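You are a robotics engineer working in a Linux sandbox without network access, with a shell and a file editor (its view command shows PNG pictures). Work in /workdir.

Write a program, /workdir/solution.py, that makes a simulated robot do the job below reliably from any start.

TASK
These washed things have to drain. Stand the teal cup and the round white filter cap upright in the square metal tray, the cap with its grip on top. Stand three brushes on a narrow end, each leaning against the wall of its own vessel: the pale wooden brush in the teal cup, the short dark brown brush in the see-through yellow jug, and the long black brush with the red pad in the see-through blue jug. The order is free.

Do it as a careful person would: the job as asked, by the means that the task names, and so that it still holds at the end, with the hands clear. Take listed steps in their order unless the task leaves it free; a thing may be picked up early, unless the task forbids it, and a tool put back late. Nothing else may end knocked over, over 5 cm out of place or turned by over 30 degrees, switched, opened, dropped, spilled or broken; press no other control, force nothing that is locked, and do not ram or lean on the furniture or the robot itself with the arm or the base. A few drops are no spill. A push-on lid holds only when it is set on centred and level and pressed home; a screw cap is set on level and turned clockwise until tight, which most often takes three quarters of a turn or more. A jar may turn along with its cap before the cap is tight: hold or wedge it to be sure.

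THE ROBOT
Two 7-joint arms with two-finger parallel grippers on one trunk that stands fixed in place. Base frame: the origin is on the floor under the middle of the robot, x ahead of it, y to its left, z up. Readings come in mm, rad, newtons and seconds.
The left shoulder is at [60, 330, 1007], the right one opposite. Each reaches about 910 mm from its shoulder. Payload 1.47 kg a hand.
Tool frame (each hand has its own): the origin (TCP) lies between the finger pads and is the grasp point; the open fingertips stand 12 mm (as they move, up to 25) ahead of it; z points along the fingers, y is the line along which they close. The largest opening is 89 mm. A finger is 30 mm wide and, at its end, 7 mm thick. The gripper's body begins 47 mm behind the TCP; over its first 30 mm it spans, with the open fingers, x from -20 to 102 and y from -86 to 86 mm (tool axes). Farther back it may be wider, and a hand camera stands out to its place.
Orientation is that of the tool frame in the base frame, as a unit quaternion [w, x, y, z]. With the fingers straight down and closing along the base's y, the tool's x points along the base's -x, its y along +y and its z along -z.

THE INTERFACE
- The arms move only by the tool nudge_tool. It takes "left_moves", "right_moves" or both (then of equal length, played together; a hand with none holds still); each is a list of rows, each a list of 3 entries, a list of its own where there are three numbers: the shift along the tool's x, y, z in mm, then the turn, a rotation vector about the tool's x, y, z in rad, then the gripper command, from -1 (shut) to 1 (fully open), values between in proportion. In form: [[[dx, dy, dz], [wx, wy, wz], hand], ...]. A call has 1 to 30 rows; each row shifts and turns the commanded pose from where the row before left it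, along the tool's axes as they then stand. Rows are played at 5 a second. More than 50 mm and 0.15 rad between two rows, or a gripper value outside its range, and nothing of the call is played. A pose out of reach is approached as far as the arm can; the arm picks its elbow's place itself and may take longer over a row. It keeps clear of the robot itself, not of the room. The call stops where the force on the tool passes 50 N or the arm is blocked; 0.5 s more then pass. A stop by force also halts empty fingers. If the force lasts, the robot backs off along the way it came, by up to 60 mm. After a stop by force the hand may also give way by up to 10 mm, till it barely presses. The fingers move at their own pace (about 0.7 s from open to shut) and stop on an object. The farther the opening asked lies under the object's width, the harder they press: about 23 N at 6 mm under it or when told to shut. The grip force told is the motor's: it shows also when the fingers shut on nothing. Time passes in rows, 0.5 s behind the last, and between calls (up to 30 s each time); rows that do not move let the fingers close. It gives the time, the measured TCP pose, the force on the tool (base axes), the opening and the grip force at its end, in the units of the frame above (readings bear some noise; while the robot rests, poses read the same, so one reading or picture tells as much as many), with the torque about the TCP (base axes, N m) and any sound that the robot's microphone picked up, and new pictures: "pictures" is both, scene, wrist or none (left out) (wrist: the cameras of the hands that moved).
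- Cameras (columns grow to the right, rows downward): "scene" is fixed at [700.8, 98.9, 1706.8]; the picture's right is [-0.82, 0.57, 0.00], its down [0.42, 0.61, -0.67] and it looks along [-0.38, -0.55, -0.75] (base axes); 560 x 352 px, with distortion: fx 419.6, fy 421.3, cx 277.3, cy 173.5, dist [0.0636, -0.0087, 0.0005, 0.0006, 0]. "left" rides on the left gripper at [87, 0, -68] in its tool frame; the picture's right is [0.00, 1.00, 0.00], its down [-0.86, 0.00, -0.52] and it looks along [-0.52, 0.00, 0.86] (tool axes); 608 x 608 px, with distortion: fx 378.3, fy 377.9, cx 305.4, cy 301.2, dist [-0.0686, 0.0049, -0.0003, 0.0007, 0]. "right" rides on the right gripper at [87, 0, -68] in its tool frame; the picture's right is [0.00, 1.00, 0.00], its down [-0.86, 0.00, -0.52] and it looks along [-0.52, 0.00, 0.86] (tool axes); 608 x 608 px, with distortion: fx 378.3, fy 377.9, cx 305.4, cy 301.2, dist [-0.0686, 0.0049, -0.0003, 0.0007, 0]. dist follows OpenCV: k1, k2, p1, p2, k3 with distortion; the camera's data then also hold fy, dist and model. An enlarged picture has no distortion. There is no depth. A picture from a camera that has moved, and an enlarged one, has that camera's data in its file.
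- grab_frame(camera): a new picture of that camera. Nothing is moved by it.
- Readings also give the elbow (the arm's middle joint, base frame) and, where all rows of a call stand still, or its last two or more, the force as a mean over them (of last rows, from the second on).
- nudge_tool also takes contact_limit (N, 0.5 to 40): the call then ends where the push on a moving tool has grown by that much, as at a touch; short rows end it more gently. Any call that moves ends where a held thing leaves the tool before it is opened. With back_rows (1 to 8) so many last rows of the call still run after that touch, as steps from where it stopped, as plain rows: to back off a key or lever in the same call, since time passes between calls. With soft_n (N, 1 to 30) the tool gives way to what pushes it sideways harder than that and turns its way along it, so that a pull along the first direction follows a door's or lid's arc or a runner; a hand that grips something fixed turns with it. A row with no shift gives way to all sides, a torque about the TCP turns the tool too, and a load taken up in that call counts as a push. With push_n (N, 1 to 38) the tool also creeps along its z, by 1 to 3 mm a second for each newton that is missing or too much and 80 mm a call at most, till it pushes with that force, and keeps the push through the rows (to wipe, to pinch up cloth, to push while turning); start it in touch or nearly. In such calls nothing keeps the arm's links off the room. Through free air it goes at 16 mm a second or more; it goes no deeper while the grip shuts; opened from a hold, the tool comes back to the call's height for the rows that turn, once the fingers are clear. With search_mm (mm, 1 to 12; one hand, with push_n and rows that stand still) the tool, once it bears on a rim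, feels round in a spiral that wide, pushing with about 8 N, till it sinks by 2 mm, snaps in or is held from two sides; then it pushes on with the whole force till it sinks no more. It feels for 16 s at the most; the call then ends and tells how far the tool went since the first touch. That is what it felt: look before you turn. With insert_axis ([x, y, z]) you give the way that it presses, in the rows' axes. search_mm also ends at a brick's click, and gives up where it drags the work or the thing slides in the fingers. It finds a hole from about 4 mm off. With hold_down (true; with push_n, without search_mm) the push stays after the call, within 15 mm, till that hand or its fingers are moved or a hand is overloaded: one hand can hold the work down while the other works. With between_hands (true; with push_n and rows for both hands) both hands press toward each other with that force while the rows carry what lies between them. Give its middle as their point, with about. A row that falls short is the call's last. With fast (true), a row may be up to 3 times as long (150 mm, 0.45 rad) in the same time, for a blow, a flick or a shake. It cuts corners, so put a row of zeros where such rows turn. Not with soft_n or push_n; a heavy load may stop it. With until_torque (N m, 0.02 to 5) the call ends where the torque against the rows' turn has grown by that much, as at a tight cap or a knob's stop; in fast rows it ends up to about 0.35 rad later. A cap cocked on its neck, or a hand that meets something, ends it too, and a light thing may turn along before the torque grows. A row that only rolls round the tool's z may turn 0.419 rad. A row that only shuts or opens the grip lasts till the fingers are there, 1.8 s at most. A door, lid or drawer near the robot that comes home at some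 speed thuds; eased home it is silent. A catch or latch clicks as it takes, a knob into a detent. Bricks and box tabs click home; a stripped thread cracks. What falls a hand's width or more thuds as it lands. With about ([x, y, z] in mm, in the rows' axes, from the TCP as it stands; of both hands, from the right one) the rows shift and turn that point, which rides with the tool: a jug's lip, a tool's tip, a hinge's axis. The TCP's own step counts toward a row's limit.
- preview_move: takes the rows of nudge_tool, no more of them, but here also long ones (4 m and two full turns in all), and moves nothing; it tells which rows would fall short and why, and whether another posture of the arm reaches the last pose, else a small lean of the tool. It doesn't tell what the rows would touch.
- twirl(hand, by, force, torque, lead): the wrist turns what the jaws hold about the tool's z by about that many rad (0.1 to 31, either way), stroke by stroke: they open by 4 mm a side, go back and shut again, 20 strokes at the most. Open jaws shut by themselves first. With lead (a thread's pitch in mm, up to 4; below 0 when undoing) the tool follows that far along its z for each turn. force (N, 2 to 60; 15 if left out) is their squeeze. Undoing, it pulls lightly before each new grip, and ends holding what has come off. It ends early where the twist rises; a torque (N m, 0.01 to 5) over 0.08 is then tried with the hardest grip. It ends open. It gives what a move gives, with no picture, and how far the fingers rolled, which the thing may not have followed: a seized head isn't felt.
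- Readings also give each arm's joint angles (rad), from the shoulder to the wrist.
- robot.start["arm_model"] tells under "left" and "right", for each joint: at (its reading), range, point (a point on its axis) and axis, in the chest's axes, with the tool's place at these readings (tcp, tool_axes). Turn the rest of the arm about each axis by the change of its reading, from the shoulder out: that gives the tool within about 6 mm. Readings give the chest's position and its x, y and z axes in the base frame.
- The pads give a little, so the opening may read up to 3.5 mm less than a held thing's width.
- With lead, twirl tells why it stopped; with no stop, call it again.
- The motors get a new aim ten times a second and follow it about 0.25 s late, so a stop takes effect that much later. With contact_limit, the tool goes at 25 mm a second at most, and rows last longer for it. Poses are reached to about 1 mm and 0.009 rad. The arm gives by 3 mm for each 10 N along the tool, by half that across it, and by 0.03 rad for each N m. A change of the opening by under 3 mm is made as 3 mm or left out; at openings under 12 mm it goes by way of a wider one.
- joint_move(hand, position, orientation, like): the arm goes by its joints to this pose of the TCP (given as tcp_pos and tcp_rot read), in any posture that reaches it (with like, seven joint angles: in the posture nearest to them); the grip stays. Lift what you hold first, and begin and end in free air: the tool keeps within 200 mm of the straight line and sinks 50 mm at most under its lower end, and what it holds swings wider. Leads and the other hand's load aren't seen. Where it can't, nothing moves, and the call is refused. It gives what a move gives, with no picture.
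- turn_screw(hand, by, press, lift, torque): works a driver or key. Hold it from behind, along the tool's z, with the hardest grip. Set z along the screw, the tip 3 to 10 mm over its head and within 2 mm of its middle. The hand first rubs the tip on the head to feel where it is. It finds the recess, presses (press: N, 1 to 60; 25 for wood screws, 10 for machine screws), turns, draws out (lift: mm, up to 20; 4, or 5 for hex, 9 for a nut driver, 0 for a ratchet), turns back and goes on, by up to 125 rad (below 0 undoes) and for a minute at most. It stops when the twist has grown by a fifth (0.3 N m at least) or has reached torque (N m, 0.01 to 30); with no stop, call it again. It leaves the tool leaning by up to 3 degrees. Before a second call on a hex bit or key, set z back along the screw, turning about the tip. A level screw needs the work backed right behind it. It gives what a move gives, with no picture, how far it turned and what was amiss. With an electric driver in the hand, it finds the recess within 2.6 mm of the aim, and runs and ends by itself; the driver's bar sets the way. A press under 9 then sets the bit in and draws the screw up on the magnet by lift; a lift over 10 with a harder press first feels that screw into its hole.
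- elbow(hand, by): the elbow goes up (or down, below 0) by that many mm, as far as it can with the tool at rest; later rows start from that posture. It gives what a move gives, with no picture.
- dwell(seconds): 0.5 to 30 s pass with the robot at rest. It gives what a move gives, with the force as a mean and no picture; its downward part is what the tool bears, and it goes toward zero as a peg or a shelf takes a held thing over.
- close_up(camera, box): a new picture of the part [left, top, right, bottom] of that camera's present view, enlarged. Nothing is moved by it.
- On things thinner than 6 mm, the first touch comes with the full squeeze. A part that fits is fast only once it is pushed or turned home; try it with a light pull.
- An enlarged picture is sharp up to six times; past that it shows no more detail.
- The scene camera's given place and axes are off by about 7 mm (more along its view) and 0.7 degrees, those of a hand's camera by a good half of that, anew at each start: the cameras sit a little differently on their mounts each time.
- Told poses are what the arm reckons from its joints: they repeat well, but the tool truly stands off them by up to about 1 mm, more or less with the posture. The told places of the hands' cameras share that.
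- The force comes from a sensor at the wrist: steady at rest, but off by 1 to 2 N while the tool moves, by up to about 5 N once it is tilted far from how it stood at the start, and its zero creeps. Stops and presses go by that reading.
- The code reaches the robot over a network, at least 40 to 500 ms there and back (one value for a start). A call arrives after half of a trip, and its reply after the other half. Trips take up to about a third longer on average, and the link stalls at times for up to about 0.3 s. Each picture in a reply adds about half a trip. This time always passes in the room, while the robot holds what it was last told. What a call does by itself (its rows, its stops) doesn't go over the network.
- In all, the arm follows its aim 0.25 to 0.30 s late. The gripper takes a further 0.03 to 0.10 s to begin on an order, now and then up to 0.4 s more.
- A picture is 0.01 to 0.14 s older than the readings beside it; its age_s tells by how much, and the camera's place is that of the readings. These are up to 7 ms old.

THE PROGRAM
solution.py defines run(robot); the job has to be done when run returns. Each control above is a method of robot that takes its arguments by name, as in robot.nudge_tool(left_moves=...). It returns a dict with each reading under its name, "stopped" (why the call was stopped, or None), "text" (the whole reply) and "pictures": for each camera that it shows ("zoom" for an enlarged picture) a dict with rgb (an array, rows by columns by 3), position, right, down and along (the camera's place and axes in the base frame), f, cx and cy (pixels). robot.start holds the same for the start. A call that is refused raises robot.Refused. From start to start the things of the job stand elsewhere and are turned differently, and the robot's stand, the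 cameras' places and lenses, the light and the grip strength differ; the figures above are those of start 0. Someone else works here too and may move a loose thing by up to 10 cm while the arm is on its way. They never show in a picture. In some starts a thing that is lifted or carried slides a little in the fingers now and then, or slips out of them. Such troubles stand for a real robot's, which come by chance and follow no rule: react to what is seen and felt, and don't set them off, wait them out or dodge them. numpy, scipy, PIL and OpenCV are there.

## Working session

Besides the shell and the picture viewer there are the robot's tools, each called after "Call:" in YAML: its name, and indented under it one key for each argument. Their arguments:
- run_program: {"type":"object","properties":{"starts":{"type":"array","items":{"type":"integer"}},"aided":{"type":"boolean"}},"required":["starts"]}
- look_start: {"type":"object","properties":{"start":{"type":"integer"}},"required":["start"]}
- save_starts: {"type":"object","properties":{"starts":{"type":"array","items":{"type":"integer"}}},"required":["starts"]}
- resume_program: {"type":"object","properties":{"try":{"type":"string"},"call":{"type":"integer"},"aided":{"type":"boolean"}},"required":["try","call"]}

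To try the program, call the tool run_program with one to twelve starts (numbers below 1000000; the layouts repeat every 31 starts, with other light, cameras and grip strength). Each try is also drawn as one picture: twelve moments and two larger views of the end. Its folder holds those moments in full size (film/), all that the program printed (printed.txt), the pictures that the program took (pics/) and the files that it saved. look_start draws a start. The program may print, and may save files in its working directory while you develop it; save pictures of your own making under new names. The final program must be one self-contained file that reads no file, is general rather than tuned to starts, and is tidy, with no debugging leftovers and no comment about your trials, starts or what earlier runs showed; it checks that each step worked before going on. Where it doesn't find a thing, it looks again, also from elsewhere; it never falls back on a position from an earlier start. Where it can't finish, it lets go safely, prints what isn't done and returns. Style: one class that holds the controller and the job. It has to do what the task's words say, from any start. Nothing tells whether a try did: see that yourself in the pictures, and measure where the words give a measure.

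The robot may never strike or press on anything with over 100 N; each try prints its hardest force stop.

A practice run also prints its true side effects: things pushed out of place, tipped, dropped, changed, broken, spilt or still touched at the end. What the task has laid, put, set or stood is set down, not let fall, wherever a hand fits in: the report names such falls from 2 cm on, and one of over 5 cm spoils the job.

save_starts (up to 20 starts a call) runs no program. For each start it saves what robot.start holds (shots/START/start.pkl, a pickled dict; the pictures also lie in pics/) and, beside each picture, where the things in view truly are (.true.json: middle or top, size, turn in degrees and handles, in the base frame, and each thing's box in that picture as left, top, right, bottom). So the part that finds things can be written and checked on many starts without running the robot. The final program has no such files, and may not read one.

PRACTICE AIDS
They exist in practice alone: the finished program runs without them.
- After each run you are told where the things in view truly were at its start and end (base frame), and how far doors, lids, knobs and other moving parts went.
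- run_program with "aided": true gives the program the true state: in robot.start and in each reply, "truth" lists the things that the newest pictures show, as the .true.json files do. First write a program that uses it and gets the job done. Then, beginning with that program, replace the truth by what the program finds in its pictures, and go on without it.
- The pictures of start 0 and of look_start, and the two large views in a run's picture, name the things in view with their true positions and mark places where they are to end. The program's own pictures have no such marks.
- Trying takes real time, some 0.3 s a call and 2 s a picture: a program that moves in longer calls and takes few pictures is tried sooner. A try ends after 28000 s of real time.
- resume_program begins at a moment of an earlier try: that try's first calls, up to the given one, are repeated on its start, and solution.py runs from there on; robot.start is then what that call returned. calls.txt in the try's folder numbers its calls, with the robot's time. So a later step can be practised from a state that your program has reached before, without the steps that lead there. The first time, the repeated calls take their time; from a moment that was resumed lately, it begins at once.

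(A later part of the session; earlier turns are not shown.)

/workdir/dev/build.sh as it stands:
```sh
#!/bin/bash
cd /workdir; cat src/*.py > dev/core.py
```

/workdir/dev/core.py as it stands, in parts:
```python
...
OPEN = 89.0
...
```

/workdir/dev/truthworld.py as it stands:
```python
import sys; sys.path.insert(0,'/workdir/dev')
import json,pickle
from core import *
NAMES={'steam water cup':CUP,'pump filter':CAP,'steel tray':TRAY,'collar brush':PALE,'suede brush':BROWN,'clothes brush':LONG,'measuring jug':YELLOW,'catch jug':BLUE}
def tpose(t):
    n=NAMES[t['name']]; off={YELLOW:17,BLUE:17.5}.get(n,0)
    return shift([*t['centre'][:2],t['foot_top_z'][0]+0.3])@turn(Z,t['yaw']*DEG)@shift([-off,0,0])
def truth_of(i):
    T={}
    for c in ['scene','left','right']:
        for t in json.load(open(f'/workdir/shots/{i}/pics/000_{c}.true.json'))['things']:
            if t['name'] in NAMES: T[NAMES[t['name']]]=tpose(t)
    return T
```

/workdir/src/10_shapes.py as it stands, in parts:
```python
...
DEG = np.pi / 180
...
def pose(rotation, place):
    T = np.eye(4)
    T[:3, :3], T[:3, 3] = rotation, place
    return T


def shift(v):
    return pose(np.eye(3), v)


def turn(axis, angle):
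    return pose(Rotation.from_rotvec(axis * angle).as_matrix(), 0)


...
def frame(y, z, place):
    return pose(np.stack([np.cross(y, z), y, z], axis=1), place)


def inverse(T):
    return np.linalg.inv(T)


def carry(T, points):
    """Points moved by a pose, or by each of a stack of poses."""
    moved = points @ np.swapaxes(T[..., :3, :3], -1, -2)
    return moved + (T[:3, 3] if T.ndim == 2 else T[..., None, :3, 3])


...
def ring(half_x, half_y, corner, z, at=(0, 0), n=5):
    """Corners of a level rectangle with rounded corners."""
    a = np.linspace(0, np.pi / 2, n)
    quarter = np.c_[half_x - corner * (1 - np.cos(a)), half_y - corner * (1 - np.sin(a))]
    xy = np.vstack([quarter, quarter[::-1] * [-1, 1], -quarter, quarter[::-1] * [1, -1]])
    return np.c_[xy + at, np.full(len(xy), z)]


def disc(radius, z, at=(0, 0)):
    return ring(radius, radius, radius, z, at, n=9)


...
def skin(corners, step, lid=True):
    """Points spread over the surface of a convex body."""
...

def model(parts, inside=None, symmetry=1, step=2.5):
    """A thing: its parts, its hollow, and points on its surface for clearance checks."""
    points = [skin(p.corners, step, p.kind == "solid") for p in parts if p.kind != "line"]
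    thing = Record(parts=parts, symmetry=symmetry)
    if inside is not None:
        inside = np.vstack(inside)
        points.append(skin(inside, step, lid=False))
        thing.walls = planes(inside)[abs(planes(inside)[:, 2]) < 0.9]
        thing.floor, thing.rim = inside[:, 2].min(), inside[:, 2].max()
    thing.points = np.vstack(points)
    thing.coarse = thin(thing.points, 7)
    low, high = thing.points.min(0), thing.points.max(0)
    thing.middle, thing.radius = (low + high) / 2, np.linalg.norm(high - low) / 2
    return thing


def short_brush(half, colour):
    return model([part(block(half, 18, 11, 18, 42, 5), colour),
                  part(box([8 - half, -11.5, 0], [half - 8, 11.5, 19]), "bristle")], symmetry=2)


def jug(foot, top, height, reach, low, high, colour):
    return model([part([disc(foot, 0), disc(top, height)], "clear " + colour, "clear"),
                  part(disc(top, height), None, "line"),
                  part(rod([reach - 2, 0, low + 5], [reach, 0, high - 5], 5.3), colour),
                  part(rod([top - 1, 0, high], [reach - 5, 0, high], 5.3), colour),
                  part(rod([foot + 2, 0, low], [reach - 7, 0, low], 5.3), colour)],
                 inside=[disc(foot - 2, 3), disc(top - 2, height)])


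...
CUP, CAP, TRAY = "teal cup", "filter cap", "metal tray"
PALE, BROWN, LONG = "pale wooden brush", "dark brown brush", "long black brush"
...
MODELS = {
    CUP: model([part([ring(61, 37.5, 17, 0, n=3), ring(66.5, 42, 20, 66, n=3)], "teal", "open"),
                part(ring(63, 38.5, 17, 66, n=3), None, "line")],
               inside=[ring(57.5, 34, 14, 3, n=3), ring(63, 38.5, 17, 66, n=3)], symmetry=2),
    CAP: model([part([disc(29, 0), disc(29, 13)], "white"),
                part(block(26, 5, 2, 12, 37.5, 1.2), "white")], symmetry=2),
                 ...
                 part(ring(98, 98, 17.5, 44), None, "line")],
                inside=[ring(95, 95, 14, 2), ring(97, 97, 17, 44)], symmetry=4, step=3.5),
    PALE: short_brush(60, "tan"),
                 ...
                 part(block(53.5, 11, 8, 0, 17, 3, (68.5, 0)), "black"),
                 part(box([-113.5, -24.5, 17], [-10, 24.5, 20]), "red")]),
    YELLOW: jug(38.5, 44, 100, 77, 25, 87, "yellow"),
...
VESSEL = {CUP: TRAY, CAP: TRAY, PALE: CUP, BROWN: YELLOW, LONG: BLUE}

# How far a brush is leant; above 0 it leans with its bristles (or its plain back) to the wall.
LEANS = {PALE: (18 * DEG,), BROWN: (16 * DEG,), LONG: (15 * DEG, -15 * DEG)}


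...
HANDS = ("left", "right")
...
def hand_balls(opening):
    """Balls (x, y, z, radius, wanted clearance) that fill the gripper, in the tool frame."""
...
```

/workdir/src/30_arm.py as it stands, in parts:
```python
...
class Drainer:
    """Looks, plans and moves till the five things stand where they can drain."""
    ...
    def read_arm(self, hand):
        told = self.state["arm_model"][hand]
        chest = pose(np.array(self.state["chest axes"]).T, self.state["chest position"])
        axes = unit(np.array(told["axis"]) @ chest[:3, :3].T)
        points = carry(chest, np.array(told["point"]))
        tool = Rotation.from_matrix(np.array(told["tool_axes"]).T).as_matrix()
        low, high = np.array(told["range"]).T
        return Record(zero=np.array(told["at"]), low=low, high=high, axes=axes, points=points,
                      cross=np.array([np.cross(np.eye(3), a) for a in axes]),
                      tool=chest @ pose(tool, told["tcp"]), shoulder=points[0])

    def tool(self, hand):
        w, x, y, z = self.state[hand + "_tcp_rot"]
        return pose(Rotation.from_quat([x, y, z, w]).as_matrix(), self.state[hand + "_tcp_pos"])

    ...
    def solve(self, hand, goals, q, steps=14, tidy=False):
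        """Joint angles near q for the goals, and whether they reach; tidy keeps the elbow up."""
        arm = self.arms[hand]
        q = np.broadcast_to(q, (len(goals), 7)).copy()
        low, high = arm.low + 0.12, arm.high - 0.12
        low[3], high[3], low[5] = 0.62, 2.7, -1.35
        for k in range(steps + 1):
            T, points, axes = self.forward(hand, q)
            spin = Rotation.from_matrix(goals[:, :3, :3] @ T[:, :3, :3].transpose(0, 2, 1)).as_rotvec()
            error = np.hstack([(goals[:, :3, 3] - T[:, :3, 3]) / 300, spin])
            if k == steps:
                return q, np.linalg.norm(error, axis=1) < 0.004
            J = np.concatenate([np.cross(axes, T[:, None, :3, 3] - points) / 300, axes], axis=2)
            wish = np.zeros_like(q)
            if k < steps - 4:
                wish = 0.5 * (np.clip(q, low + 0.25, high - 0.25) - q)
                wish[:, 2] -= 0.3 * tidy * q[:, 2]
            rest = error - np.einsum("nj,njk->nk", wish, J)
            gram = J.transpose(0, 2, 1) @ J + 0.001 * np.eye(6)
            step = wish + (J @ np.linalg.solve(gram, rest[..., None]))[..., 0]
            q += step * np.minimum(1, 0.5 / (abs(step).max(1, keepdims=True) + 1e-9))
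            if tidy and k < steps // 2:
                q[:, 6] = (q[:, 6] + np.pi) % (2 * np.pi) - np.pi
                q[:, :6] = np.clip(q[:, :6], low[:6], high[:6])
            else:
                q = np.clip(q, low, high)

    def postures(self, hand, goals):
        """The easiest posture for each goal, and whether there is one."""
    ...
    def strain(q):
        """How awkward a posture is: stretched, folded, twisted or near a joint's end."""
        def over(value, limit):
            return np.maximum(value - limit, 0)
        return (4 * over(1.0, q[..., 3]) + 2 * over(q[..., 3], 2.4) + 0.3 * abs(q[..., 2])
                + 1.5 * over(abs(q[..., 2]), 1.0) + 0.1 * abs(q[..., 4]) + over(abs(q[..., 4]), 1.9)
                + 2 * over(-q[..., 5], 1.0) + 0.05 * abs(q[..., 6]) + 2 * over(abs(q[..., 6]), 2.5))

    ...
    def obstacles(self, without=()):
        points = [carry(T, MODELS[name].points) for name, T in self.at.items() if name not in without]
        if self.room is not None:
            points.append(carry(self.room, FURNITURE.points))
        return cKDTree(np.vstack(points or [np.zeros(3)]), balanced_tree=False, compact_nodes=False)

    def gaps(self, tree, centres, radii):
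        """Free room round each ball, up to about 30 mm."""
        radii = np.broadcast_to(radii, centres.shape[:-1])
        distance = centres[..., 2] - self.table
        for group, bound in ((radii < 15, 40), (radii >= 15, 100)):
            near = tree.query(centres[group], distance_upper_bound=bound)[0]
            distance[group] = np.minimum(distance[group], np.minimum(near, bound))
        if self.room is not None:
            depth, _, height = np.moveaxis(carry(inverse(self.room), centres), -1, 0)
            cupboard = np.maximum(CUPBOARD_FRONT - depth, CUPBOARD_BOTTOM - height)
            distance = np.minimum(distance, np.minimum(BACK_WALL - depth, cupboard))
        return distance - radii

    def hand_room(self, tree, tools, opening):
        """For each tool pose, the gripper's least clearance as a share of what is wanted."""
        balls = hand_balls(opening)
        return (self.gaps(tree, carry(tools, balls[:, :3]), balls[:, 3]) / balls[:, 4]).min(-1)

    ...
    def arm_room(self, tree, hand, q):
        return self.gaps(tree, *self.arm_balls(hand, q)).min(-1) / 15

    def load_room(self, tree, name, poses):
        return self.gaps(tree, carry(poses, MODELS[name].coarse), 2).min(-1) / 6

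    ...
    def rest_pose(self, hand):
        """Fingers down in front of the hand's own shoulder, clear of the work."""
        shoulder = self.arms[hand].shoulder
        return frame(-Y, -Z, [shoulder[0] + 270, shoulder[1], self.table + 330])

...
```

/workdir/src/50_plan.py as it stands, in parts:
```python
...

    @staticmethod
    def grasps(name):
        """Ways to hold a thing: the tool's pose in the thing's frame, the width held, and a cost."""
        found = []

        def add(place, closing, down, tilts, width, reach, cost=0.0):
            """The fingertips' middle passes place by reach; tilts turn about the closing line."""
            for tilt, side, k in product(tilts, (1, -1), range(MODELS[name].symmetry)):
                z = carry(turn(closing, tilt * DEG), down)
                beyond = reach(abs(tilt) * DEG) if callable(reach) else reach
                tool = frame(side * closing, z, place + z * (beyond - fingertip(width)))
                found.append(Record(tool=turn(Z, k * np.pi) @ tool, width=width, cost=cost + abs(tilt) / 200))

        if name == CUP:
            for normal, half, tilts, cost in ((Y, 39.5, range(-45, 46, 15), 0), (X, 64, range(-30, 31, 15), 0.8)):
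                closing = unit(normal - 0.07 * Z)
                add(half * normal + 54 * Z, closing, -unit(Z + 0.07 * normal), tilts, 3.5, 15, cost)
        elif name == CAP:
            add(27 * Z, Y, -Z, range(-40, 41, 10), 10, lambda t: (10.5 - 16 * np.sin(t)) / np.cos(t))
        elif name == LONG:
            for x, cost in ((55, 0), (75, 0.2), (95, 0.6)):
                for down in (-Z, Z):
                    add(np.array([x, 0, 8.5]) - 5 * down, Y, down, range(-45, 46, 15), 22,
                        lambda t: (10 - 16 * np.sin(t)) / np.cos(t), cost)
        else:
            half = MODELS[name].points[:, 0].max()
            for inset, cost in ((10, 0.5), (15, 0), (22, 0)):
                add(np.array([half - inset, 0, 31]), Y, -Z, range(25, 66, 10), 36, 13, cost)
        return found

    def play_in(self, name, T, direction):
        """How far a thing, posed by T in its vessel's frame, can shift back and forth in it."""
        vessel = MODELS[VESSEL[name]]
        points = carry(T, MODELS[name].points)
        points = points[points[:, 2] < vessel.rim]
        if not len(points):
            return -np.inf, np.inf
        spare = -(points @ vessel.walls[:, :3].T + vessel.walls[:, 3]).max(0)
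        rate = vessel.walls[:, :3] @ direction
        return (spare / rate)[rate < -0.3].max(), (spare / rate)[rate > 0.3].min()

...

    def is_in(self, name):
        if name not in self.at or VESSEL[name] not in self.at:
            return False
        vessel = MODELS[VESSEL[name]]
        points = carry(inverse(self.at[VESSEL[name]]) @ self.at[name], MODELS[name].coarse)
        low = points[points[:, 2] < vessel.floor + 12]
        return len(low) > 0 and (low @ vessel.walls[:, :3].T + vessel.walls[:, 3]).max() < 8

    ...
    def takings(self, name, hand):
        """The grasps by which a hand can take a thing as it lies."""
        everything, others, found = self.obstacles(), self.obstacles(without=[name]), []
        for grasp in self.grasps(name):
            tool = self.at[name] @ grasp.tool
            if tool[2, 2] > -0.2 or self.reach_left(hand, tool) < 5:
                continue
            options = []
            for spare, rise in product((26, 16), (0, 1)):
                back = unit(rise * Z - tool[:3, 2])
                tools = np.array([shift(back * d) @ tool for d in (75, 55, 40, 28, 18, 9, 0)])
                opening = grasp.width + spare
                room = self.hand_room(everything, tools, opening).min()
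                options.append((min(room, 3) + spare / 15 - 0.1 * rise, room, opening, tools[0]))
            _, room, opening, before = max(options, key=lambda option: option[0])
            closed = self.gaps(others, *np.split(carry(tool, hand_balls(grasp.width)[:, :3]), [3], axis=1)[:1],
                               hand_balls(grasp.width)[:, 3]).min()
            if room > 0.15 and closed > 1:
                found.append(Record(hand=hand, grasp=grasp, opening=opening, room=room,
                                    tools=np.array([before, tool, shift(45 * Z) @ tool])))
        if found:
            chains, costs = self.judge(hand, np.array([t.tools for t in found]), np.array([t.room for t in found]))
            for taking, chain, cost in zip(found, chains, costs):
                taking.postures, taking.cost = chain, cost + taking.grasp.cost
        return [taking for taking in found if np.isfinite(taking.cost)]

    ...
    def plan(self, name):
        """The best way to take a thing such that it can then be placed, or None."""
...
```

```bash
cd /workdir; python - <<'E'
import re
s=open('src/10_shapes.py').read()
s=s.replace('''def model(parts, inside=None, symmetry=1, step=2.5):
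    """A thing: its parts, its hollow, and points on its surface for clearance checks."""
    points = [skin(p.corners, step, p.kind == "solid") for p in parts if p.kind != "line"]
    thing = Record(parts=parts, symmetry=symmetry)
''','''def model(parts, inside=None, symmetry=1, step=2.5, wrapped=False):
    """A thing: its parts, its hollow, and points for clearance checks on it or on its convex hull."""
    thing = Record(parts=parts, symmetry=symmetry, corners=np.vstack([p.corners for p in parts]))
    points = [skin(p.corners, step, p.kind == "solid") for p in parts if p.kind != "line"]
    if wrapped:
        points = [skin(thing.corners, step), thing.corners]
''')
s=s.replace('''[half - 8, 11.5, 19]), "bristle")], symmetry=2)''','''[half - 8, 11.5, 19]), "bristle")], symmetry=2, wrapped=True)''')
s=s.replace('''[-10, 24.5, 20]), "red")]),''','''[-10, 24.5, 20]), "red")], wrapped=True),''')
s=s.replace("inside=[disc(foot - 2, 3), disc(top - 2, height)]","inside=[disc(foot - 2, 4), disc(top - 2, height)]")
s=s.replace("ring(57.5, 34, 14, 3, n=3)","ring(57.5, 34, 14, 4, n=3)").replace("ring(95, 95, 14, 2)","ring(95, 95, 14, 4)")
s=s.replace('''# How far a brush is leant; above 0 it leans with its bristles (or its plain back) to the wall.
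LEANS = {PALE: (18 * DEG,), BROWN: (16 * DEG,), LONG: (15 * DEG, -15 * DEG)}
''','''# Ways to lean a brush: the side that faces the wall, the lean in degrees, and a cost.
SHORT_LEANS = ((-Z, 14, 0), (Y, 20, 2), (-Y, 20, 2), (Z, 27, 3))
LEANS = {PALE: SHORT_LEANS, BROWN: SHORT_LEANS, LONG: ((-Z, 13, 0), (Z, 13, 0.3))}
''')
open('src/10_shapes.py','w').write(s)

s=open('src/50_plan.py').read()
a=s.index('        elif name == LONG:'); b=s.index('        return found\n\n    def play_in')
s=s[:a]+'''        elif name == LONG:
            for (x, cost), down in product(((55, 0), (80, 0.3), (105, 1)), (-Z, Z)):
                add(np.array([x, 0, 8.5]) - 5 * down, Y, down, range(-45, 46, 15), 61.5 - 0.3 * x,
                    lambda t: (10 - 16 * np.sin(t)) / np.cos(t), cost)
        else:
            half = MODELS[name].points[:, 0].max()
            for inset, cost in ((4, 1.0), (10, 0.4), (15, 0), (22, 0)):
                add(np.array([half - inset, 0, 31]), Y, -Z, range(25, 66, 10), 36, 13, cost)
'''+s[b:]
a=s.index('    def play_in'); b=s.index('    def is_in')
s=s[:a]+'''    @staticmethod
    def play_in(name, T, direction):
        """How far a thing, posed by T in its vessel's frame, can shift back and forth in it."""
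        vessel = MODELS[VESSEL[name]]
        points = carry(T, MODELS[name].points)
        points = points[points[:, 2] < vessel.rim]
        spare = -(points @ vessel.walls[:, :3].T + vessel.walls[:, 3]).max(0)
        rate = vessel.walls[:, :3] @ direction
        return (spare[rate < -0.3] / rate[rate < -0.3]).max(), (spare[rate > 0.3] / rate[rate > 0.3]).min()

    def seats(self, name):
        """Ways to put a thing in its vessel: its poses above, inside and at rest, and a cost."""
        return self.leaning_seats(name) if name in LEANS else self.tray_seats(name)

    def leaning_seats(self, name):
        vessel, thing, found = MODELS[VESSEL[name]], MODELS[name], []
        walls = ((Y, 180, 0), (X, 180, 0.7)) if VESSEL[name] == CUP else ((X, 15, 0),)
        for (toward, step, wall_cost), (side, lean, cost) in product(walls, LEANS[name]):
            rest = turn(np.cross(Z, toward), lean * DEG) @ frame(toward, Z, 0) @ frame(side, X, 0).T
            rest = shift((vessel.floor - carry(rest, thing.points)[:, 2].min()) * Z) @ rest
            back, forth = self.play_in(name, rest, toward)
            if forth - back < 4:
                continue
            inside = shift(max((back + forth) / 2, forth - 8) * toward + 9 * Z) @ rest
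            way = [shift((vessel.rim - vessel.floor + 13) * Z) @ inside, inside, shift((forth - 1) * toward) @ rest]
            for spin, k in product(range(0, 360, step), range(thing.symmetry)):
                found.append(Record(way=self.at[VESSEL[name]] @ turn(Z, spin * DEG) @ way @ turn(Z, k * np.pi),
                                    cost=cost + wall_cost))
        return found

    def tray_seats(self, name):
        tray, found = MODELS[TRAY], []
        corners = np.array([[x, y, 0] for x in (-56, 56) for y in (-56, 56)])
        for x, y, spin in product(range(-56, 57, 14), range(-56, 57, 14), range(0, 360, 30 if name == CAP else 15)):
            T = shift([x, y, tray.floor]) @ turn(Z, spin * DEG)
            spare = -(carry(T, MODELS[name].parts[0].corners) @ tray.walls[:, :3].T + tray.walls[:, 3]).max()
            rest, cost = self.at[TRAY] @ T, max(14 - spare, 0) / 10
            if name == CUP:
                left_for_cap = np.linalg.norm(np.maximum(abs(carry(inverse(T), corners))[:, :2] - [67, 42], 0), axis=1)
                crowded = left_for_cap.max() < 40
                cost += min(np.linalg.norm((rest[:3, 3] - arm.shoulder)[:2]) for arm in self.arms.values()) / 70
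            else:
                crowded = max(abs(x), abs(y)) < 42
            if spare > 8 and not (crowded and not self.is_in(CAP if name == CUP else CUP)):
                found.append(Record(way=np.array([shift(up * Z) @ rest for up in (tray.rim + 22, 9, 0)]), cost=cost))
        return found

'''+s[b:]
s=s.replace('''            closed = self.gaps(others, *np.split(carry(tool, hand_balls(grasp.width)[:, :3]), [3], axis=1)[:1],
                               hand_balls(grasp.width)[:, 3]).min()
            if room > 0.15 and closed > 1:''','''            if room > 0.15 and self.hand_room(others, tool, grasp.width) > 0.15:''')
open('src/50_plan.py','w').write(s)
E
cat > dev/offplan.py <<'E'
import os; os.environ['OMP_NUM_THREADS']='1'; os.environ['OPENBLAS_NUM_THREADS']='1'
from truthworld import *
import time,sys
rooms=pickle.load(open('/workdir/dev/rooms.pkl','rb'))
def desc(p):
    t=p.hold.taking; zz=lambda T:f"{np.arccos(-T[2,2])/DEG:.0f}"
    return f"{t.hand[0]} c{p.cost:.1f} [rm{t.room:.1f} t{zz(t.tools[1])} | s{p.seat.cost if p.seat.cost<6 else 0:.1f} rm{p.room:.1f} t{zz(p.tools[2])} J4 {p.postures[:,3].min():.2f}]"
for i in map(int,sys.argv[1:]):
    s=pickle.load(open(f'/workdir/shots/{i}/start.pkl','rb'))
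    d=Drainer(Record(start=s)); d.at=truth_of(i); d.room=rooms[i]; d.table=d.at[TRAY][2,3]; out=[]; t0=time.time()
    for n in (CUP,CAP,PALE,BROWN,LONG):
        p=d.plan(n)
        out.append(n[:4]+' '+(desc(p) if p else 'NONE '+str([len(d.takings(n,h)) for h in HANDS])))
        if p: d.at[n]=p.seat.way[2]
    print(i,f'{time.time()-t0:.0f}s',*out,flush=True)
E
bash dev/build.sh; cd dev; (python offplan.py 5 12 0 1 > /tmp/a.txt 2>&1 &  python offplan.py 13 15 18 10 > /tmp/b.txt 2>&1; wait); cat /tmp/a.txt /tmp/b.txt
```

```text
5 7s teal r c12.6 [rm2.6 t30 | s0.0 rm2.6 t30 J4 0.99] filt r c3.7 [rm1.6 t40 | s0.4 rm2.6 t40 J4 0.96] pale r c2.8 [rm2.6 t25 | s0.7 rm1.5 t51 J4 1.00] dark l c5.5 [rm0.5 t35 | s0.0 rm1.0 t41 J4 1.12] long l c1.8 [rm2.6 t15 | s0.3 rm2.6 t88 J4 1.41]
12 7s teal r c12.4 [rm2.6 t30 | s0.0 rm2.6 t30 J4 1.04] filt r c2.9 [rm1.6 t30 | s0.4 rm1.9 t30 J4 1.19] pale r c2.5 [rm2.6 t25 | s0.7 rm2.6 t51 J4 1.15] dark l c6.1 [rm2.6 t45 | s0.0 rm0.5 t31 J4 0.87] long l c1.8 [rm2.6 t15 | s0.3 rm2.6 t88 J4 1.36]
0 8s teal r c7.8 [rm2.6 t4 | s0.0 rm2.6 t4 J4 1.68] filt r c2.1 [rm1.5 t10 | s0.4 rm2.3 t10 J4 1.43] pale r c1.9 [rm2.6 t35 | s0.0 rm2.6 t41 J4 2.46] dark r c3.1 [rm2.6 t45 | s0.0 rm1.4 t31 J4 1.61] long r c1.5 [rm2.6 t30 | s0.0 rm2.6 t47 J4 1.80]
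1 8s teal r c10.4 [rm2.6 t4 | s0.0 rm2.6 t4 J4 1.31] filt r c2.4 [rm1.6 t30 | s0.4 rm2.1 t30 J4 1.31] pale r c2.1 [rm2.6 t25 | s0.0 rm2.6 t51 J4 1.96] dark r c2.5 [rm2.3 t35 | s0.0 rm1.3 t41 J4 1.23] long r c1.7 [rm2.6 t15 | s0.3 rm2.6 t88 J4 1.82]
13 12s teal r c10.4 [rm2.6 t4 | s0.0 rm2.6 t4 J4 1.30] filt r c2.4 [rm1.6 t30 | s0.4 rm2.1 t30 J4 1.31] pale r c1.5 [rm2.6 t35 | s0.0 rm2.6 t41 J4 1.81] dark l c2.3 [rm2.6 t45 | s0.0 rm1.4 t31 J4 1.53] long r c1.4 [rm2.6 t0 | s0.0 rm2.1 t77 J4 1.29]
15 9s teal l c10.4 [rm2.6 t4 | s0.0 rm2.6 t4 J4 1.18] filt l c2.8 [rm1.6 t20 | s0.4 rm2.0 t20 J4 1.31] pale l c1.6 [rm2.5 t25 | s0.0 rm2.6 t51 J4 1.64] dark l c3.1 [rm2.6 t45 | s0.0 rm1.4 t31 J4 1.87] long l c2.1 [rm2.6 t0 | s0.3 rm2.6 t103 J4 2.00]
18 10s teal l c9.7 [rm2.6 t4 | s0.0 rm2.6 t4 J4 1.37] filt l c2.0 [rm1.4 t10 | s0.4 rm2.3 t10 J4 1.43] pale l c1.6 [rm2.6 t25 | s0.0 rm2.4 t51 J4 1.58] dark NONE [0, 0] long l c2.3 [rm2.6 t0 | s0.3 rm2.6 t103 J4 2.03]
10 9s teal r c8.3 [rm2.6 t4 | s0.0 rm2.6 t4 J4 1.53] filt r c2.5 [rm1.5 t20 | s0.4 rm2.0 t20 J4 1.83] pale r c2.4 [rm1.8 t25 | s0.7 rm2.6 t51 J4 1.75] dark r c3.1 [rm2.6 t35 | s0.0 rm1.3 t41 J4 2.02] long r c2.0 [rm2.6 t30 | s0.3 rm2.6 t73 J4 1.82]
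```

```bash
cd /workdir/dev; (python offplan.py 2 3 4 6 7 8 9 11 14 16 17 19 > /tmp/a.txt 2>&1 &  python offplan.py 20 21 22 23 24 25 26 27 28 29 30 > /tmp/b.txt 2>&1; wait); cat /tmp/a.txt /tmp/b.txt | sed 's/ J4 [0-9.]*//g'; python - <<'E'
from truthworld import *
rooms=pickle.load(open('rooms.pkl','rb'))
for i in (18,):
    T=truth_of(i)
    for n in T: print(n,np.round(T[n][:3,3]),np.round((inverse(rooms[i])@T[n])[:2,3]),round(np.arctan2(T[n][1,0],T[n][0,0])/DEG))
E
```

```text
2 11s teal r c10.8 [rm2.6 t4 | s0.0 rm2.6 t4] filt r c2.4 [rm1.6 t30 | s0.4 rm2.1 t30] pale r c1.9 [rm2.6 t25 | s0.0 rm2.6 t51] dark l c2.6 [rm2.6 t45 | s0.0 rm1.4 t31] long r c1.7 [rm2.6 t15 | s0.3 rm2.6 t88]
3 9s teal r c11.0 [rm2.6 t4 | s0.0 rm2.6 t4] filt r c2.6 [rm1.5 t10 | s0.0 rm2.6 t10] pale NONE [16, 45] dark l c2.3 [rm2.6 t45 | s0.0 rm1.4 t31] long r c1.8 [rm2.6 t15 | s0.3 rm2.6 t88]
4 8s teal r c11.4 [rm2.6 t16 | s0.0 rm2.6 t16] filt r c3.1 [rm1.6 t30 | s0.4 rm1.0 t30] pale r c1.6 [rm2.6 t25 | s0.0 rm2.6 t51] dark l c2.1 [rm2.6 t45 | s0.0 rm1.4 t31] long l c1.8 [rm2.6 t15 | s0.3 rm2.6 t88]
6 9s teal r c10.5 [rm2.6 t4 | s0.0 rm2.6 t4] filt r c2.3 [rm1.6 t20 | s0.4 rm2.6 t20] pale r c2.1 [rm2.6 t25 | s0.0 rm2.6 t51] dark l c2.3 [rm2.6 t45 | s0.0 rm1.4 t31] long r c1.8 [rm2.6 t15 | s0.3 rm2.6 t88]
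7 9s teal r c11.0 [rm2.6 t16 | s0.0 rm2.6 t16] filt r c2.8 [rm1.6 t30 | s0.4 rm2.6 t30] pale r c2.3 [rm2.6 t25 | s0.7 rm2.6 t51] dark l c2.3 [rm2.6 t45 | s0.0 rm1.4 t31] long l c1.7 [rm2.6 t0 | s0.0 rm2.6 t77]
8 8s teal r c10.8 [rm2.6 t4 | s0.0 rm2.6 t4] filt r c2.7 [rm1.6 t30 | s0.4 rm1.4 t30] pale r c1.8 [rm2.6 t25 | s0.0 rm2.6 t51] dark l c2.2 [rm2.6 t45 | s0.0 rm1.4 t31] long r c1.7 [rm2.6 t15 | s0.3 rm2.6 t88]
9 10s teal r c10.8 [rm2.6 t4 | s0.0 rm2.6 t4] filt r c2.8 [rm1.4 t10 | s0.0 rm2.5 t10] pale l c7.8 [rm2.6 t25 | s3.7 rm1.2 t92] dark l c2.3 [rm2.6 t45 | s0.0 rm1.4 t31] long r c1.8 [rm2.6 t15 | s0.3 rm2.6 t88]
11 9s teal r c11.1 [rm2.6 t16 | s0.0 rm2.6 t16] filt r c2.7 [rm1.6 t30 | s0.4 rm1.2 t30] pale r c3.0 [rm2.6 t35 | s0.7 rm2.6 t41] dark l c2.5 [rm2.6 t35 | s0.0 rm1.3 t41] long r c1.3 [rm2.6 t0 | s0.0 rm2.6 t77]
14 10s teal r c11.6 [rm2.6 t30 | s0.0 rm2.6 t30] filt r c2.4 [rm1.7 t40 | s0.4 rm1.9 t40] pale r c2.2 [rm2.6 t35 | s0.7 rm2.6 t41] dark l c2.3 [rm2.6 t45 | s0.0 rm1.4 t31] long l c1.5 [rm2.6 t0 | s0.0 rm2.6 t77]
16 7s teal r c11.3 [rm2.6 t16 | s0.0 rm2.6 t16] filt r c2.6 [rm1.6 t30 | s0.4 rm1.2 t30] pale r c2.3 [rm2.6 t25 | s0.0 rm2.6 t51] dark l c2.5 [rm2.6 t35 | s0.0 rm1.3 t41] long l c1.9 [rm2.6 t15 | s0.3 rm2.6 t88]
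17 9s teal r c10.6 [rm2.6 t4 | s0.0 rm2.6 t4] filt r c2.8 [rm1.5 t10 | s0.0 rm2.6 t10] pale NONE [32, 10] dark l c2.4 [rm2.6 t45 | s0.0 rm1.4 t31] long r c1.8 [rm2.6 t15 | s0.3 rm2.6 t88]
19 11s teal r c10.2 [rm2.6 t4 | s0.0 rm2.6 t4] filt r c2.4 [rm1.6 t20 | s0.4 rm2.1 t20] pale r c2.3 [rm2.6 t25 | s0.0 rm2.6 t51] dark l c2.3 [rm2.6 t45 | s0.0 rm1.4 t31] long r c1.7 [rm2.6 t15 | s0.3 rm2.6 t88]
20 9s teal r c10.4 [rm2.6 t4 | s0.0 rm2.6 t4] filt r c2.5 [rm1.6 t30 | s0.4 rm2.0 t30] pale r c1.9 [rm2.6 t25 | s0.0 rm2.6 t51] dark l c2.5 [rm2.0 t35 | s0.0 rm1.3 t41] long r c1.4 [rm2.6 t0 | s0.0 rm2.6 t77]
21 12s teal r c10.4 [rm2.6 t4 | s0.0 rm2.6 t4] filt r c2.2 [rm1.6 t20 | s0.4 rm2.6 t20] pale r c1.9 [rm2.6 t25 | s0.0 rm2.6 t51] dark l c2.1 [rm2.6 t45 | s0.0 rm1.4 t31] long l c1.6 [rm2.6 t15 | s0.0 rm2.6 t62]
22 8s teal r c10.3 [rm2.6 t4 | s0.0 rm2.6 t4] filt r c2.2 [rm1.5 t20 | s0.4 rm2.6 t20] pale r c2.2 [rm2.6 t25 | s0.0 rm2.6 t51] dark l c2.3 [rm2.6 t45 | s0.0 rm1.4 t31] long r c1.7 [rm2.6 t15 | s0.3 rm2.6 t88]
23 9s teal r c10.2 [rm2.6 t4 | s0.0 rm2.6 t4] filt r c1.9 [rm1.6 t20 | s0.4 rm2.6 t20] pale r c1.9 [rm2.6 t25 | s0.0 rm2.6 t51] dark l c2.3 [rm2.6 t45 | s0.0 rm1.4 t31] long r c1.4 [rm2.6 t0 | s0.0 rm2.6 t77]
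24 8s teal r c8.6 [rm2.6 t4 | s0.0 rm2.6 t4] filt r c2.2 [rm1.6 t20 | s0.4 rm2.2 t20] pale NONE [8, 0] dark r c2.2 [rm2.6 t45 | s0.0 rm1.4 t31] long r c1.4 [rm2.6 t30 | s0.0 rm2.6 t47]
25 7s teal r c11.0 [rm2.6 t4 | s0.0 rm2.6 t4] filt r c2.6 [rm1.5 t10 | s0.0 rm2.6 t10] pale NONE [24, 8] dark NONE [2, 0] long r c1.5 [rm2.6 t0 | s0.0 rm2.6 t77]
26 9s teal r c10.9 [rm2.6 t16 | s0.0 rm2.6 t16] filt r c2.8 [rm1.6 t30 | s0.4 rm2.6 t30] pale r c2.3 [rm2.6 t25 | s0.0 rm2.6 t51] dark l c2.5 [rm2.6 t35 | s0.0 rm1.3 t41] long r c1.7 [rm2.6 t0 | s0.0 rm2.6 t77]
27 8s teal r c11.6 [rm2.6 t30 | s0.0 rm2.6 t30] filt r c2.6 [rm1.7 t40 | s0.4 rm2.4 t40] pale r c2.7 [rm2.6 t25 | s0.7 rm1.5 t51] dark l c2.1 [rm2.4 t45 | s0.0 rm1.4 t31] long l c1.8 [rm2.6 t0 | s0.0 rm2.6 t77]
28 7s teal r c11.4 [rm2.6 t16 | s0.0 rm2.6 t16] filt r c3.3 [rm1.5 t20 | s0.0 rm1.3 t20] pale r c8.9 [rm1.1 t45 | s3.7 rm1.0 t72] dark l c2.5 [rm2.6 t35 | s0.0 rm1.3 t41] long r c1.7 [rm2.6 t0 | s0.0 rm1.8 t77]
29 7s teal r c10.4 [rm2.6 t4 | s0.0 rm2.6 t4] filt r c2.2 [rm1.6 t20 | s0.4 rm2.6 t20] pale r c2.1 [rm2.6 t25 | s0.0 rm2.6 t51] dark l c2.5 [rm2.6 t35 | s0.0 rm1.3 t41] long r c1.7 [rm2.6 t15 | s0.3 rm2.6 t88]
30 10s teal r c10.1 [rm2.6 t4 | s0.0 rm2.6 t4] filt r c2.2 [rm1.6 t20 | s0.4 rm2.6 t20] pale r c2.0 [rm2.6 t25 | s0.0 rm2.6 t51] dark l c2.3 [rm2.6 t45 | s0.0 rm1.4 t31] long r c1.4 [rm2.6 t0 | s0.0 rm2.6 t77]
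long black brush [391. 339. 903.] [-446.   58.] 134
blue jug [547. 593. 903.] [-156.  126.] 147
dark brown brush [371. 507. 903.] [-341.  190.] 15
yellow jug [302. 681. 903.] [-266.  362.] -18
teal cup [478. 406. 903.] [-337.   43.] 44
metal tray [690. 361. 903.] [-220. -139.] 44
filter cap [533. 145. 903.] [-484. -180.] 123
pale wooden brush [573. 236. 903.] [-391. -144.] 144
```

```bash
cd /workdir/dev; cat > dbg.py <<'E'
import os; os.environ['OMP_NUM_THREADS']='1'; os.environ['OPENBLAS_NUM_THREADS']='1'
from truthworld import *
rooms=pickle.load(open('/workdir/dev/rooms.pkl','rb'))
np.set_printoptions(precision=2,suppress=True,linewidth=200)
def mk(i):
    s=pickle.load(open(f'/workdir/shots/{i}/start.pkl','rb'))
    d=Drainer(Record(start=s)); d.at=truth_of(i); d.room=rooms[i]; d.table=d.at[TRAY][2,3]; return d
E
python - <<'E'
from dbg import *
d=mk(18); print(d.arms['left'].low,d.arms['left'].high); del d.at[CUP]
tree=d.obstacles()
G=[g for g in d.grasps(BROWN)][20:40]
tools=np.array([d.at[BROWN]@g.tool for g in G]); q,ok=d.postures('left',tools)
for T,qq,o in zip(tools,q,ok): print(T[:3,2],T[:3,0],qq,o,d.hand_room(tree,T,62).round(1),d.arm_room(tree,'left',qq).round(1))
d=mk(3)
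for n in (CUP,CAP): d.at[n]=d.plan(n).seat.way[2]
for n in (CUP,CAP,TRAY,PALE): print(n,d.at[n][:3,3],d.at[n][:3,0])
for t in d.takings(PALE,'right')[::4]: print(t.grasp.tool[:3,3],t.grasp.tool[:3,2],t.grasp.tool[:3,0],t.cost)
S=d.seats(PALE); print(len(S)); loose=d.obstacles(without=[PALE,CUP])
for s in S[:8]: print(s.cost,d.load_room(loose,PALE,s.way),s.way[2][:3,3])
E
```

```text
[-3.05 -2.02 -3.05 -0.05 -3.05 -1.66 -3.05] [3.05 2.06 3.05 3.16 3.05 3.11 3.05]
[-0.41 -0.11 -0.91] [-0.88 -0.23  0.42] [-0.41  0.15 -0.03  1.9  -0.07  1.52  2.93] False 0.3 [2.3]
[ 0.41  0.11 -0.91] [0.88 0.23 0.42] [-0.51 -1.02 -0.15  2.7   0.03  0.77 -0.37] False 2.6 [2.3]
[-0.41 -0.11 -0.91] [ 0.88  0.23 -0.42] [-0.44  0.15  0.    1.9  -0.08  1.52 -0.16] True -1.8 [2.3]
[ 0.41  0.11 -0.91] [-0.88 -0.23 -0.42] [-0.82 -1.    0.2   2.7   0.47  0.81  2.46] False 2.6 [2.3]
[-0.55 -0.15 -0.82] [-0.79 -0.21  0.57] [-0.35  0.31 -0.09  1.72 -0.08  1.71  2.93] False -0.9 [2.3]
[ 0.55  0.15 -0.82] [0.79 0.21 0.57] [-0.66 -1.9  -0.46  2.7  -0.26  1.2  -0.31] False 2.6 [-0.8]
[-0.55 -0.15 -0.82] [ 0.79  0.21 -0.57] [-0.43  0.3  -0.    1.72 -0.1   1.72 -0.15] True -1.8 [2.3]
[ 0.55  0.15 -0.82] [-0.79 -0.21 -0.57] [-0.9  -1.9   0.31  2.7   0.7   1.28  2.45] False 2.6 [-0.7]
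[-0.68 -0.18 -0.71] [-0.68 -0.18  0.71] [-0.31  0.47 -0.13  1.54 -0.08  1.91  2.93] False -2.1 [2.3]
[ 0.68  0.18 -0.71] [0.68 0.18 0.71] [-2.32 -1.9  -0.1   2.7   0.98  2.1  -1.17] False 2.6 [-0.5]
[-0.68 -0.18 -0.71] [ 0.68  0.18 -0.71] [-0.41  0.47 -0.    1.54 -0.11  1.91 -0.15] True -2.1 [2.3]
[ 0.68  0.18 -0.71] [-0.68 -0.18 -0.71] [-2.66 -1.9  -0.02  2.7   1.21  2.41  1.85] False 1.1 [-0.5]
[-0.79 -0.21 -0.57] [-0.55 -0.15  0.82] [-0.3   0.64 -0.14  1.36 -0.09  2.1   2.93] True -3.2 [1.5]
[ 0.79  0.21 -0.57] [0.55 0.15 0.82] [-0.82 -1.9   0.33  2.7   0.92  1.19 -0.73] False 2.6 [-0.7]
[-0.79 -0.21 -0.57] [ 0.55  0.15 -0.82] [-0.4   0.63  0.    1.36 -0.13  2.1  -0.15] True -3.2 [1.3]
[ 0.79  0.21 -0.57] [-0.55 -0.15 -0.82] [-0.82 -1.9   0.33  2.7   0.92  1.19  2.42] False -1.1 [-0.7]
[-0.88 -0.23 -0.42] [-0.41 -0.11  0.91] [-0.2   0.83 -0.31  1.17 -0.05  2.28  2.84] True -3.5 [-0.4]
[ 0.88  0.23 -0.42] [0.41 0.11 0.91] [-1.03 -1.9   0.35  2.7   1.19  1.19 -0.87] False 1.8 [-0.7]
[-0.88 -0.23 -0.42] [ 0.41  0.11 -0.91] [-0.39  0.81  0.    1.16 -0.16  2.3  -0.16] True -3.5 [-0.5]
[ 0.88  0.23 -0.42] [-0.41 -0.11 -0.91] [-1.03 -1.9   0.35  2.7   1.19  1.19  2.27] False -3.3 [-0.7]
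teal cup [ 745.53 -389.99  900.3 ] [ 0.03 -1.    0.  ]
filter cap [ 745.53 -389.99  900.3 ] [1.   0.03 0.  ]
metal tray [ 774.  -403.   896.3] [ 0.03 -1.    0.  ]
pale wooden brush [ 634.  -268.   896.3] [0.02 1.   0.  ]
[60.76  0.   41.2 ] [-0.42  0.   -0.91] [-0.91  0.    0.42] 1.865550320287861
[62.46  0.   40.22] [-0.57  0.   -0.82] [-0.82  0.    0.57] 1.8349415091277042
[63.96  0.   38.96] [-0.71  0.   -0.71] [-0.71  0.    0.71] 2.629435971505429
[54.76  0.   41.2 ] [-0.42  0.   -0.91] [ 0.91  0.   -0.42] 1.1666268997765443
[56.46  0.   40.22] [-0.57  0.   -0.82] [ 0.82  0.   -0.57] 1.3139879883761305
[59.22  0.   37.46] [-0.82  0.   -0.57] [-0.57  0.    0.82] 2.8561795712921265
[49.76  0.   41.2 ] [-0.42  0.   -0.91] [ 0.91  0.   -0.42] 0.7283015766309865
[51.46  0.   40.22] [-0.57  0.   -0.82] [ 0.82  0.   -0.57] 0.870839985422051
[54.22  0.   37.46] [-0.82  0.   -0.57] [-0.57  0.    0.82] 2.3902281198117836
[42.76  0.   41.2 ] [-0.42  0.   -0.91] [ 0.91  0.   -0.42] 0.6821618208530422
[44.46  0.   40.22] [-0.57  0.   -0.82] [ 0.82  0.   -0.57] 0.8275254412975055
[47.22  0.   37.46] [-0.82  0.   -0.57] [-0.57  0.    0.82] 2.0479928358964226
32
0 [ 6.33 -0.25 -0.31] [ 780.92 -388.75  956.95]
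0 [ 6.33 -0.24 -0.23] [ 780.92 -388.75  956.95]
0 [ 6.33 -0.26 -0.26] [ 710.13 -391.22  956.95]
0 [ 6.33 -0.23 -0.29] [ 710.13 -391.22  956.95]
2 [ 6.33 -0.22 -0.24] [ 763.2  -389.37  963.73]
2 [ 6.33 -0.17 -0.25] [ 763.2  -389.37  963.73]
2 [ 6.33 -0.25 -0.23] [ 727.85 -390.6   963.73]
2 [ 6.33 -0.26 -0.25] [ 727.85 -390.6   963.73]
```

```bash
cd /workdir; python - <<'E'
s=open('src/50_plan.py').read()
a=s.index('    def tray_seats'); b=s.index('    def is_in')
s=s[:a]+'''    def tray_seats(self, name):
        tray, other, found = MODELS[TRAY], CAP if name == CUP else CUP, []
        corners = np.array([[x, y, 0] for x in (-56, 56) for y in (-56, 56)])

        def gap(cup, caps):
            """The widest gap between the cup and a cap at one of these places."""
            offsets = abs(carry(inverse(cup), caps))[:, :2] - [47, 22]
            return np.linalg.norm(np.maximum(offsets, 0), axis=1).max() - 20 - 29

        taken = inverse(self.at[TRAY]) @ self.at[other] if self.is_in(other) else None
        for x, y, spin in product(range(-56, 57, 14), range(-56, 57, 14), range(0, 360, 30 if name == CAP else 15)):
            T = shift([x, y, tray.floor]) @ turn(Z, spin * DEG)
            spare = -(carry(T, MODELS[name].parts[0].corners) @ tray.walls[:, :3].T + tray.walls[:, 3]).max()
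            rest, cost = self.at[TRAY] @ T, max(14 - spare, 0) / 10
            if name == CUP:
                beside = gap(T, corners) - 10 if taken is None else gap(T, taken[None, :3, 3])
                cost += min(np.linalg.norm((rest[:3, 3] - arm.shoulder)[:2]) for arm in self.arms.values()) / 70
            else:
                beside = max(abs(x), abs(y)) - 34 if taken is None else gap(taken, T[None, :3, 3])
            if min(spare, beside) > 7:
                found.append(Record(way=np.array([shift(up * Z) @ rest for up in (tray.rim + 22, 9, 0)]), cost=cost))
        return found

'''+s[b:]
open('src/50_plan.py','w').write(s)
s=open('src/30_arm.py').read()
s=s.replace("low[3], high[3], low[5] = 0.62, 2.7, -1.35","low[3], high[3], low[5] = 0.62, 2.8, -1.35")
s=s.replace('''        return Record(zero=np.array(told["at"]), low=low, high=high, axes=axes, points=points,
''','''        eye = inverse(self.tool(hand)) @ camera_pose(self.state["pictures"][hand])
        return Record(zero=np.array(told["at"]), low=low, high=high, axes=axes, points=points, eye=eye,
''')
open('src/30_arm.py','w').write(s)
E
cat > src/20_pictures.py <<'E'


# ---------------------------------------------------------------- pictures

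def camera_pose(picture):
    axes = np.stack([picture["right"], picture["down"], picture["along"]], axis=1)
    return pose(Rotation.from_matrix(axes).as_matrix(), picture["position"])
E
cat > src/40_see.py <<'E'

    # ------------------------------------------------------------- looking

    def viewpoints(self, hand, target, distance, swing=0, dip=65):
        """Tool poses and postures from which a hand's camera sees target, the best first."""
        way = target - self.arms[hand].shoulder
        options = np.array(list(product(range(-75, 76, 25), (45, 55, 65, 75, 85), (1, 1.2))))
        tools = []
        for turned, dipped, farther in options:
            heading = turn(Z, np.arctan2(way[1], way[0]) + turned * DEG) @ turn(Y, dipped * DEG)
            camera = frame(-heading[:3, 2], heading[:3, 0], target - farther * distance * heading[:3, 0])
            tools.append(camera @ inverse(self.arms[hand].eye))
        tools, tree = np.array(tools), self.obstacles()
        q, ok = self.postures(hand, tools)
        room = np.minimum(self.hand_room(tree, tools, OPEN), self.arm_room(tree, hand, q))
        cost = self.strain(q) + abs(options - [swing, dip, 1]) @ [0.02, 0.04, 2]
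        ok &= (room > 2.5) & (self.strain(q) < 2.5)
        return [(tools[k], q[k]) for k in np.argsort(cost) if ok[k]]
E
bash dev/build.sh; cd dev; python - <<'E'
from dbg import *
for i in (0,5,10,13,15,18,24):
    d=mk(i); print(i,[ (h,d.hand_room(d.obstacles(),d.rest_pose(h),89).round(1), d.arm_room(d.obstacles(),h,d.postures(h,d.rest_pose(h)[None])[0]).round(1)) for h in HANDS])
    for y in (-150,100,350):
        t=carry(d.room,np.array([-280,y,30.]))
        for h in HANDS:
            v=d.viewpoints(h,t,430); print('  ',y,h,round(np.linalg.norm((t-d.arms[h].shoulder)[:2])),len(v),*([v[0][0][:3,3].round(),v[0][1]] if v else []))
E
```

```text
0 [('left', np.float64(2.6), array([2.3])), ('right', np.float64(2.6), array([2.3]))]
   -150 left 1031 0
   -150 right 436 0
   100 left 922 0
   100 right 473 0
   350 left 874 0
   350 right 618 0
5 [('left', np.float64(2.6), array([2.3])), ('right', np.float64(2.6), array([2.3]))]
   -150 left 898 0
   -150 right 743 0
   100 left 754 0
   100 right 801 0
   350 left 675 0
   350 right 926 0
10 [('left', np.float64(2.6), array([2.3])), ('right', np.float64(2.6), array([2.3]))]
   -150 left 1069 0
   -150 right 451 0
   100 left 954 0
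   100 right 459 0
   350 left 896 0
   350 right 585 0
13 [('left', np.float64(2.6), array([2.3])), ('right', np.float64(2.6), array([2.3]))]
   -150 left 819 0
   -150 right 600 0
   100 left 687 0
   100 right 700 0
   350 left 631 0
   350 right 863 0
15 [('left', np.float64(2.6), array([2.3])), ('right', np.float64(2.6), array([2.3]))]
   -150 left 638 0
   -150 right 951 0
   100 left 481 0
   100 right 964 0
   350 left 425 0
   350 right 1039 0
18 [('left', np.float64(2.6), array([2.3])), ('right', np.float64(2.6), array([2.3]))]
   -150 left 596 0
   -150 right 875 0
   100 left 446 0
   100 right 918 0
   350 left 411 0
   350 right 1022 0
24 [('left', np.float64(2.6), array([2.3])), ('right', np.float64(2.6), array([2.3]))]
   -150 left 996 0
   -150 right 443 0
   100 left 886 0
   100 right 504 0
   350 left 838 0
   350 right 660 0
```

```bash
cd /workdir; sed -i 's/((radii < 15, 40), (radii >= 15, 100))/((radii < 15, 45), (radii >= 15, 115))/' src/30_arm.py; bash dev/build.sh; cd dev; python - <<'E'
from dbg import *
for i in (0,5,13,15):
    d=mk(i); print(i)
    for y in (-150,100,350):
        t=carry(d.room,np.array([-280,y,30.]))
        for h in HANDS:
            v=d.viewpoints(h,t,430); print('  ',y,h,round(np.linalg.norm((t-d.arms[h].shoulder)[:2])),len(v),*([v[0][0][:3,3].round(),v[0][0][:3,2],v[0][1]] if v else []))
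E
```

```text
0
   -150 left 1031 12 [ 281. -451. 1175.] [ 0.25 -0.88 -0.4 ] [ 1.3   0.58 -0.    1.26 -0.01  0.14  0.01]
   -150 right 436 62 [ 263. -568. 1236.] [ 0.47 -0.55 -0.69] [-0.86 -1.07  0.    2.4  -0.    1.01  0.  ]
   100 left 922 18 [ 424. -325. 1210.] [ 0.41 -0.73 -0.56] [ 1.06  0.36 -0.    1.38 -0.    0.43  0.01]
   100 right 473 60 [ 393. -437. 1236.] [ 0.69 -0.22 -0.69] [-0.31 -0.95  0.    2.36 -0.    0.92  0.  ]
   350 left 874 23 [ 553. -167. 1210.] [ 0.59 -0.59 -0.56] [ 0.79  0.17 -0.    1.63 -0.01  0.36  0.01]
   350 right 618 44 [ 503. -301. 1210.] [ 0.83  0.05 -0.56] [ 0.07 -0.72  0.    2.45 -0.    0.43  0.  ]
5
   -150 left 898 19 [ 648.  -93. 1211.] [ 0.67 -0.48 -0.56] [ 0.62  0.26 -0.    1.51 -0.    0.39  0.01]
   -150 right 743 40 [ 618. -226. 1211.] [ 0.82  0.15 -0.56] [ 0.18 -0.28 -0.    2.12  0.    0.32 -0.  ]
   100 left 754 36 [ 600.  117. 1211.] [ 0.77 -0.3  -0.56] [ 0.38 -0.24  0.    2.08 -0.01  0.32  0.01]
   100 right 801 34 [ 609.  -29. 1211.] [ 0.73  0.4  -0.56] [ 0.5  -0.08 -0.    1.92  0.    0.32 -0.  ]
   350 left 675 41 [ 561.  309. 1211.] [ 0.83 -0.03 -0.56] [ 0.04 -0.51  0.    2.31 -0.01  0.36  0.01]
   350 right 926 18 [ 608.  184. 1211.] [ 0.6   0.57 -0.56] [ 0.75  0.36  0.    1.36  0.    0.44 -0.  ]
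13
   -150 left 819 30 [ 526. -117. 1214.] [ 0.6  -0.57 -0.56] [ 0.76 -0.02 -0.    1.85 -0.01  0.33  0.01]
   -150 right 600 48 [ 480. -263. 1214.] [ 0.82  0.13 -0.56] [ 0.16 -0.79  0.    2.47 -0.    0.48  0.  ]
   100 left 687 42 [ 515.   92. 1214.] [ 0.74 -0.38 -0.56] [ 0.48 -0.47  0.    2.27 -0.01  0.36  0.01]
   100 right 700 42 [ 518.  -72. 1214.] [ 0.72  0.41 -0.56] [ 0.51 -0.42  0.    2.24 -0.    0.35  0.  ]
   350 left 631 47 [ 515.  280. 1214.] [ 0.83 -0.09 -0.56] [ 0.11 -0.67  0.    2.41 -0.01  0.42  0.01]
   350 right 863 23 [ 560.  143. 1214.] [ 0.6   0.57 -0.56] [ 0.76  0.13 -0.    1.67 -0.    0.36  0.  ]
15
   -150 left 638 42 [ 523.  363. 1213.] [ 0.83  0.06 -0.56] [-0.07 -0.64  0.    2.4  -0.01  0.41  0.01]
   -150 right 951 16 [ 579.  247. 1213.] [ 0.56  0.62 -0.56] [ 0.84  0.47  0.    1.19  0.    0.49 -0.  ]
   100 left 481 56 [ 387.  477. 1239.] [ 0.66  0.3  -0.69] [-0.42 -0.91  0.    2.34 -0.01  0.91  0.01]
   100 right 964 14 [ 419.  373. 1213.] [ 0.38  0.74 -0.56] [ 1.1   0.54  0.    1.09  0.    0.53 -0.  ]
   350 left 425 62 [ 232.  579. 1239.] [ 0.41  0.6  -0.69] [-0.96 -1.1   0.    2.39 -0.01  1.04  0.01]
   350 right 1039 10 [ 249.  467. 1179.] [ 0.21  0.89 -0.4 ] [ 1.34  0.61  0.    1.2   0.    0.17 -0.  ]
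```

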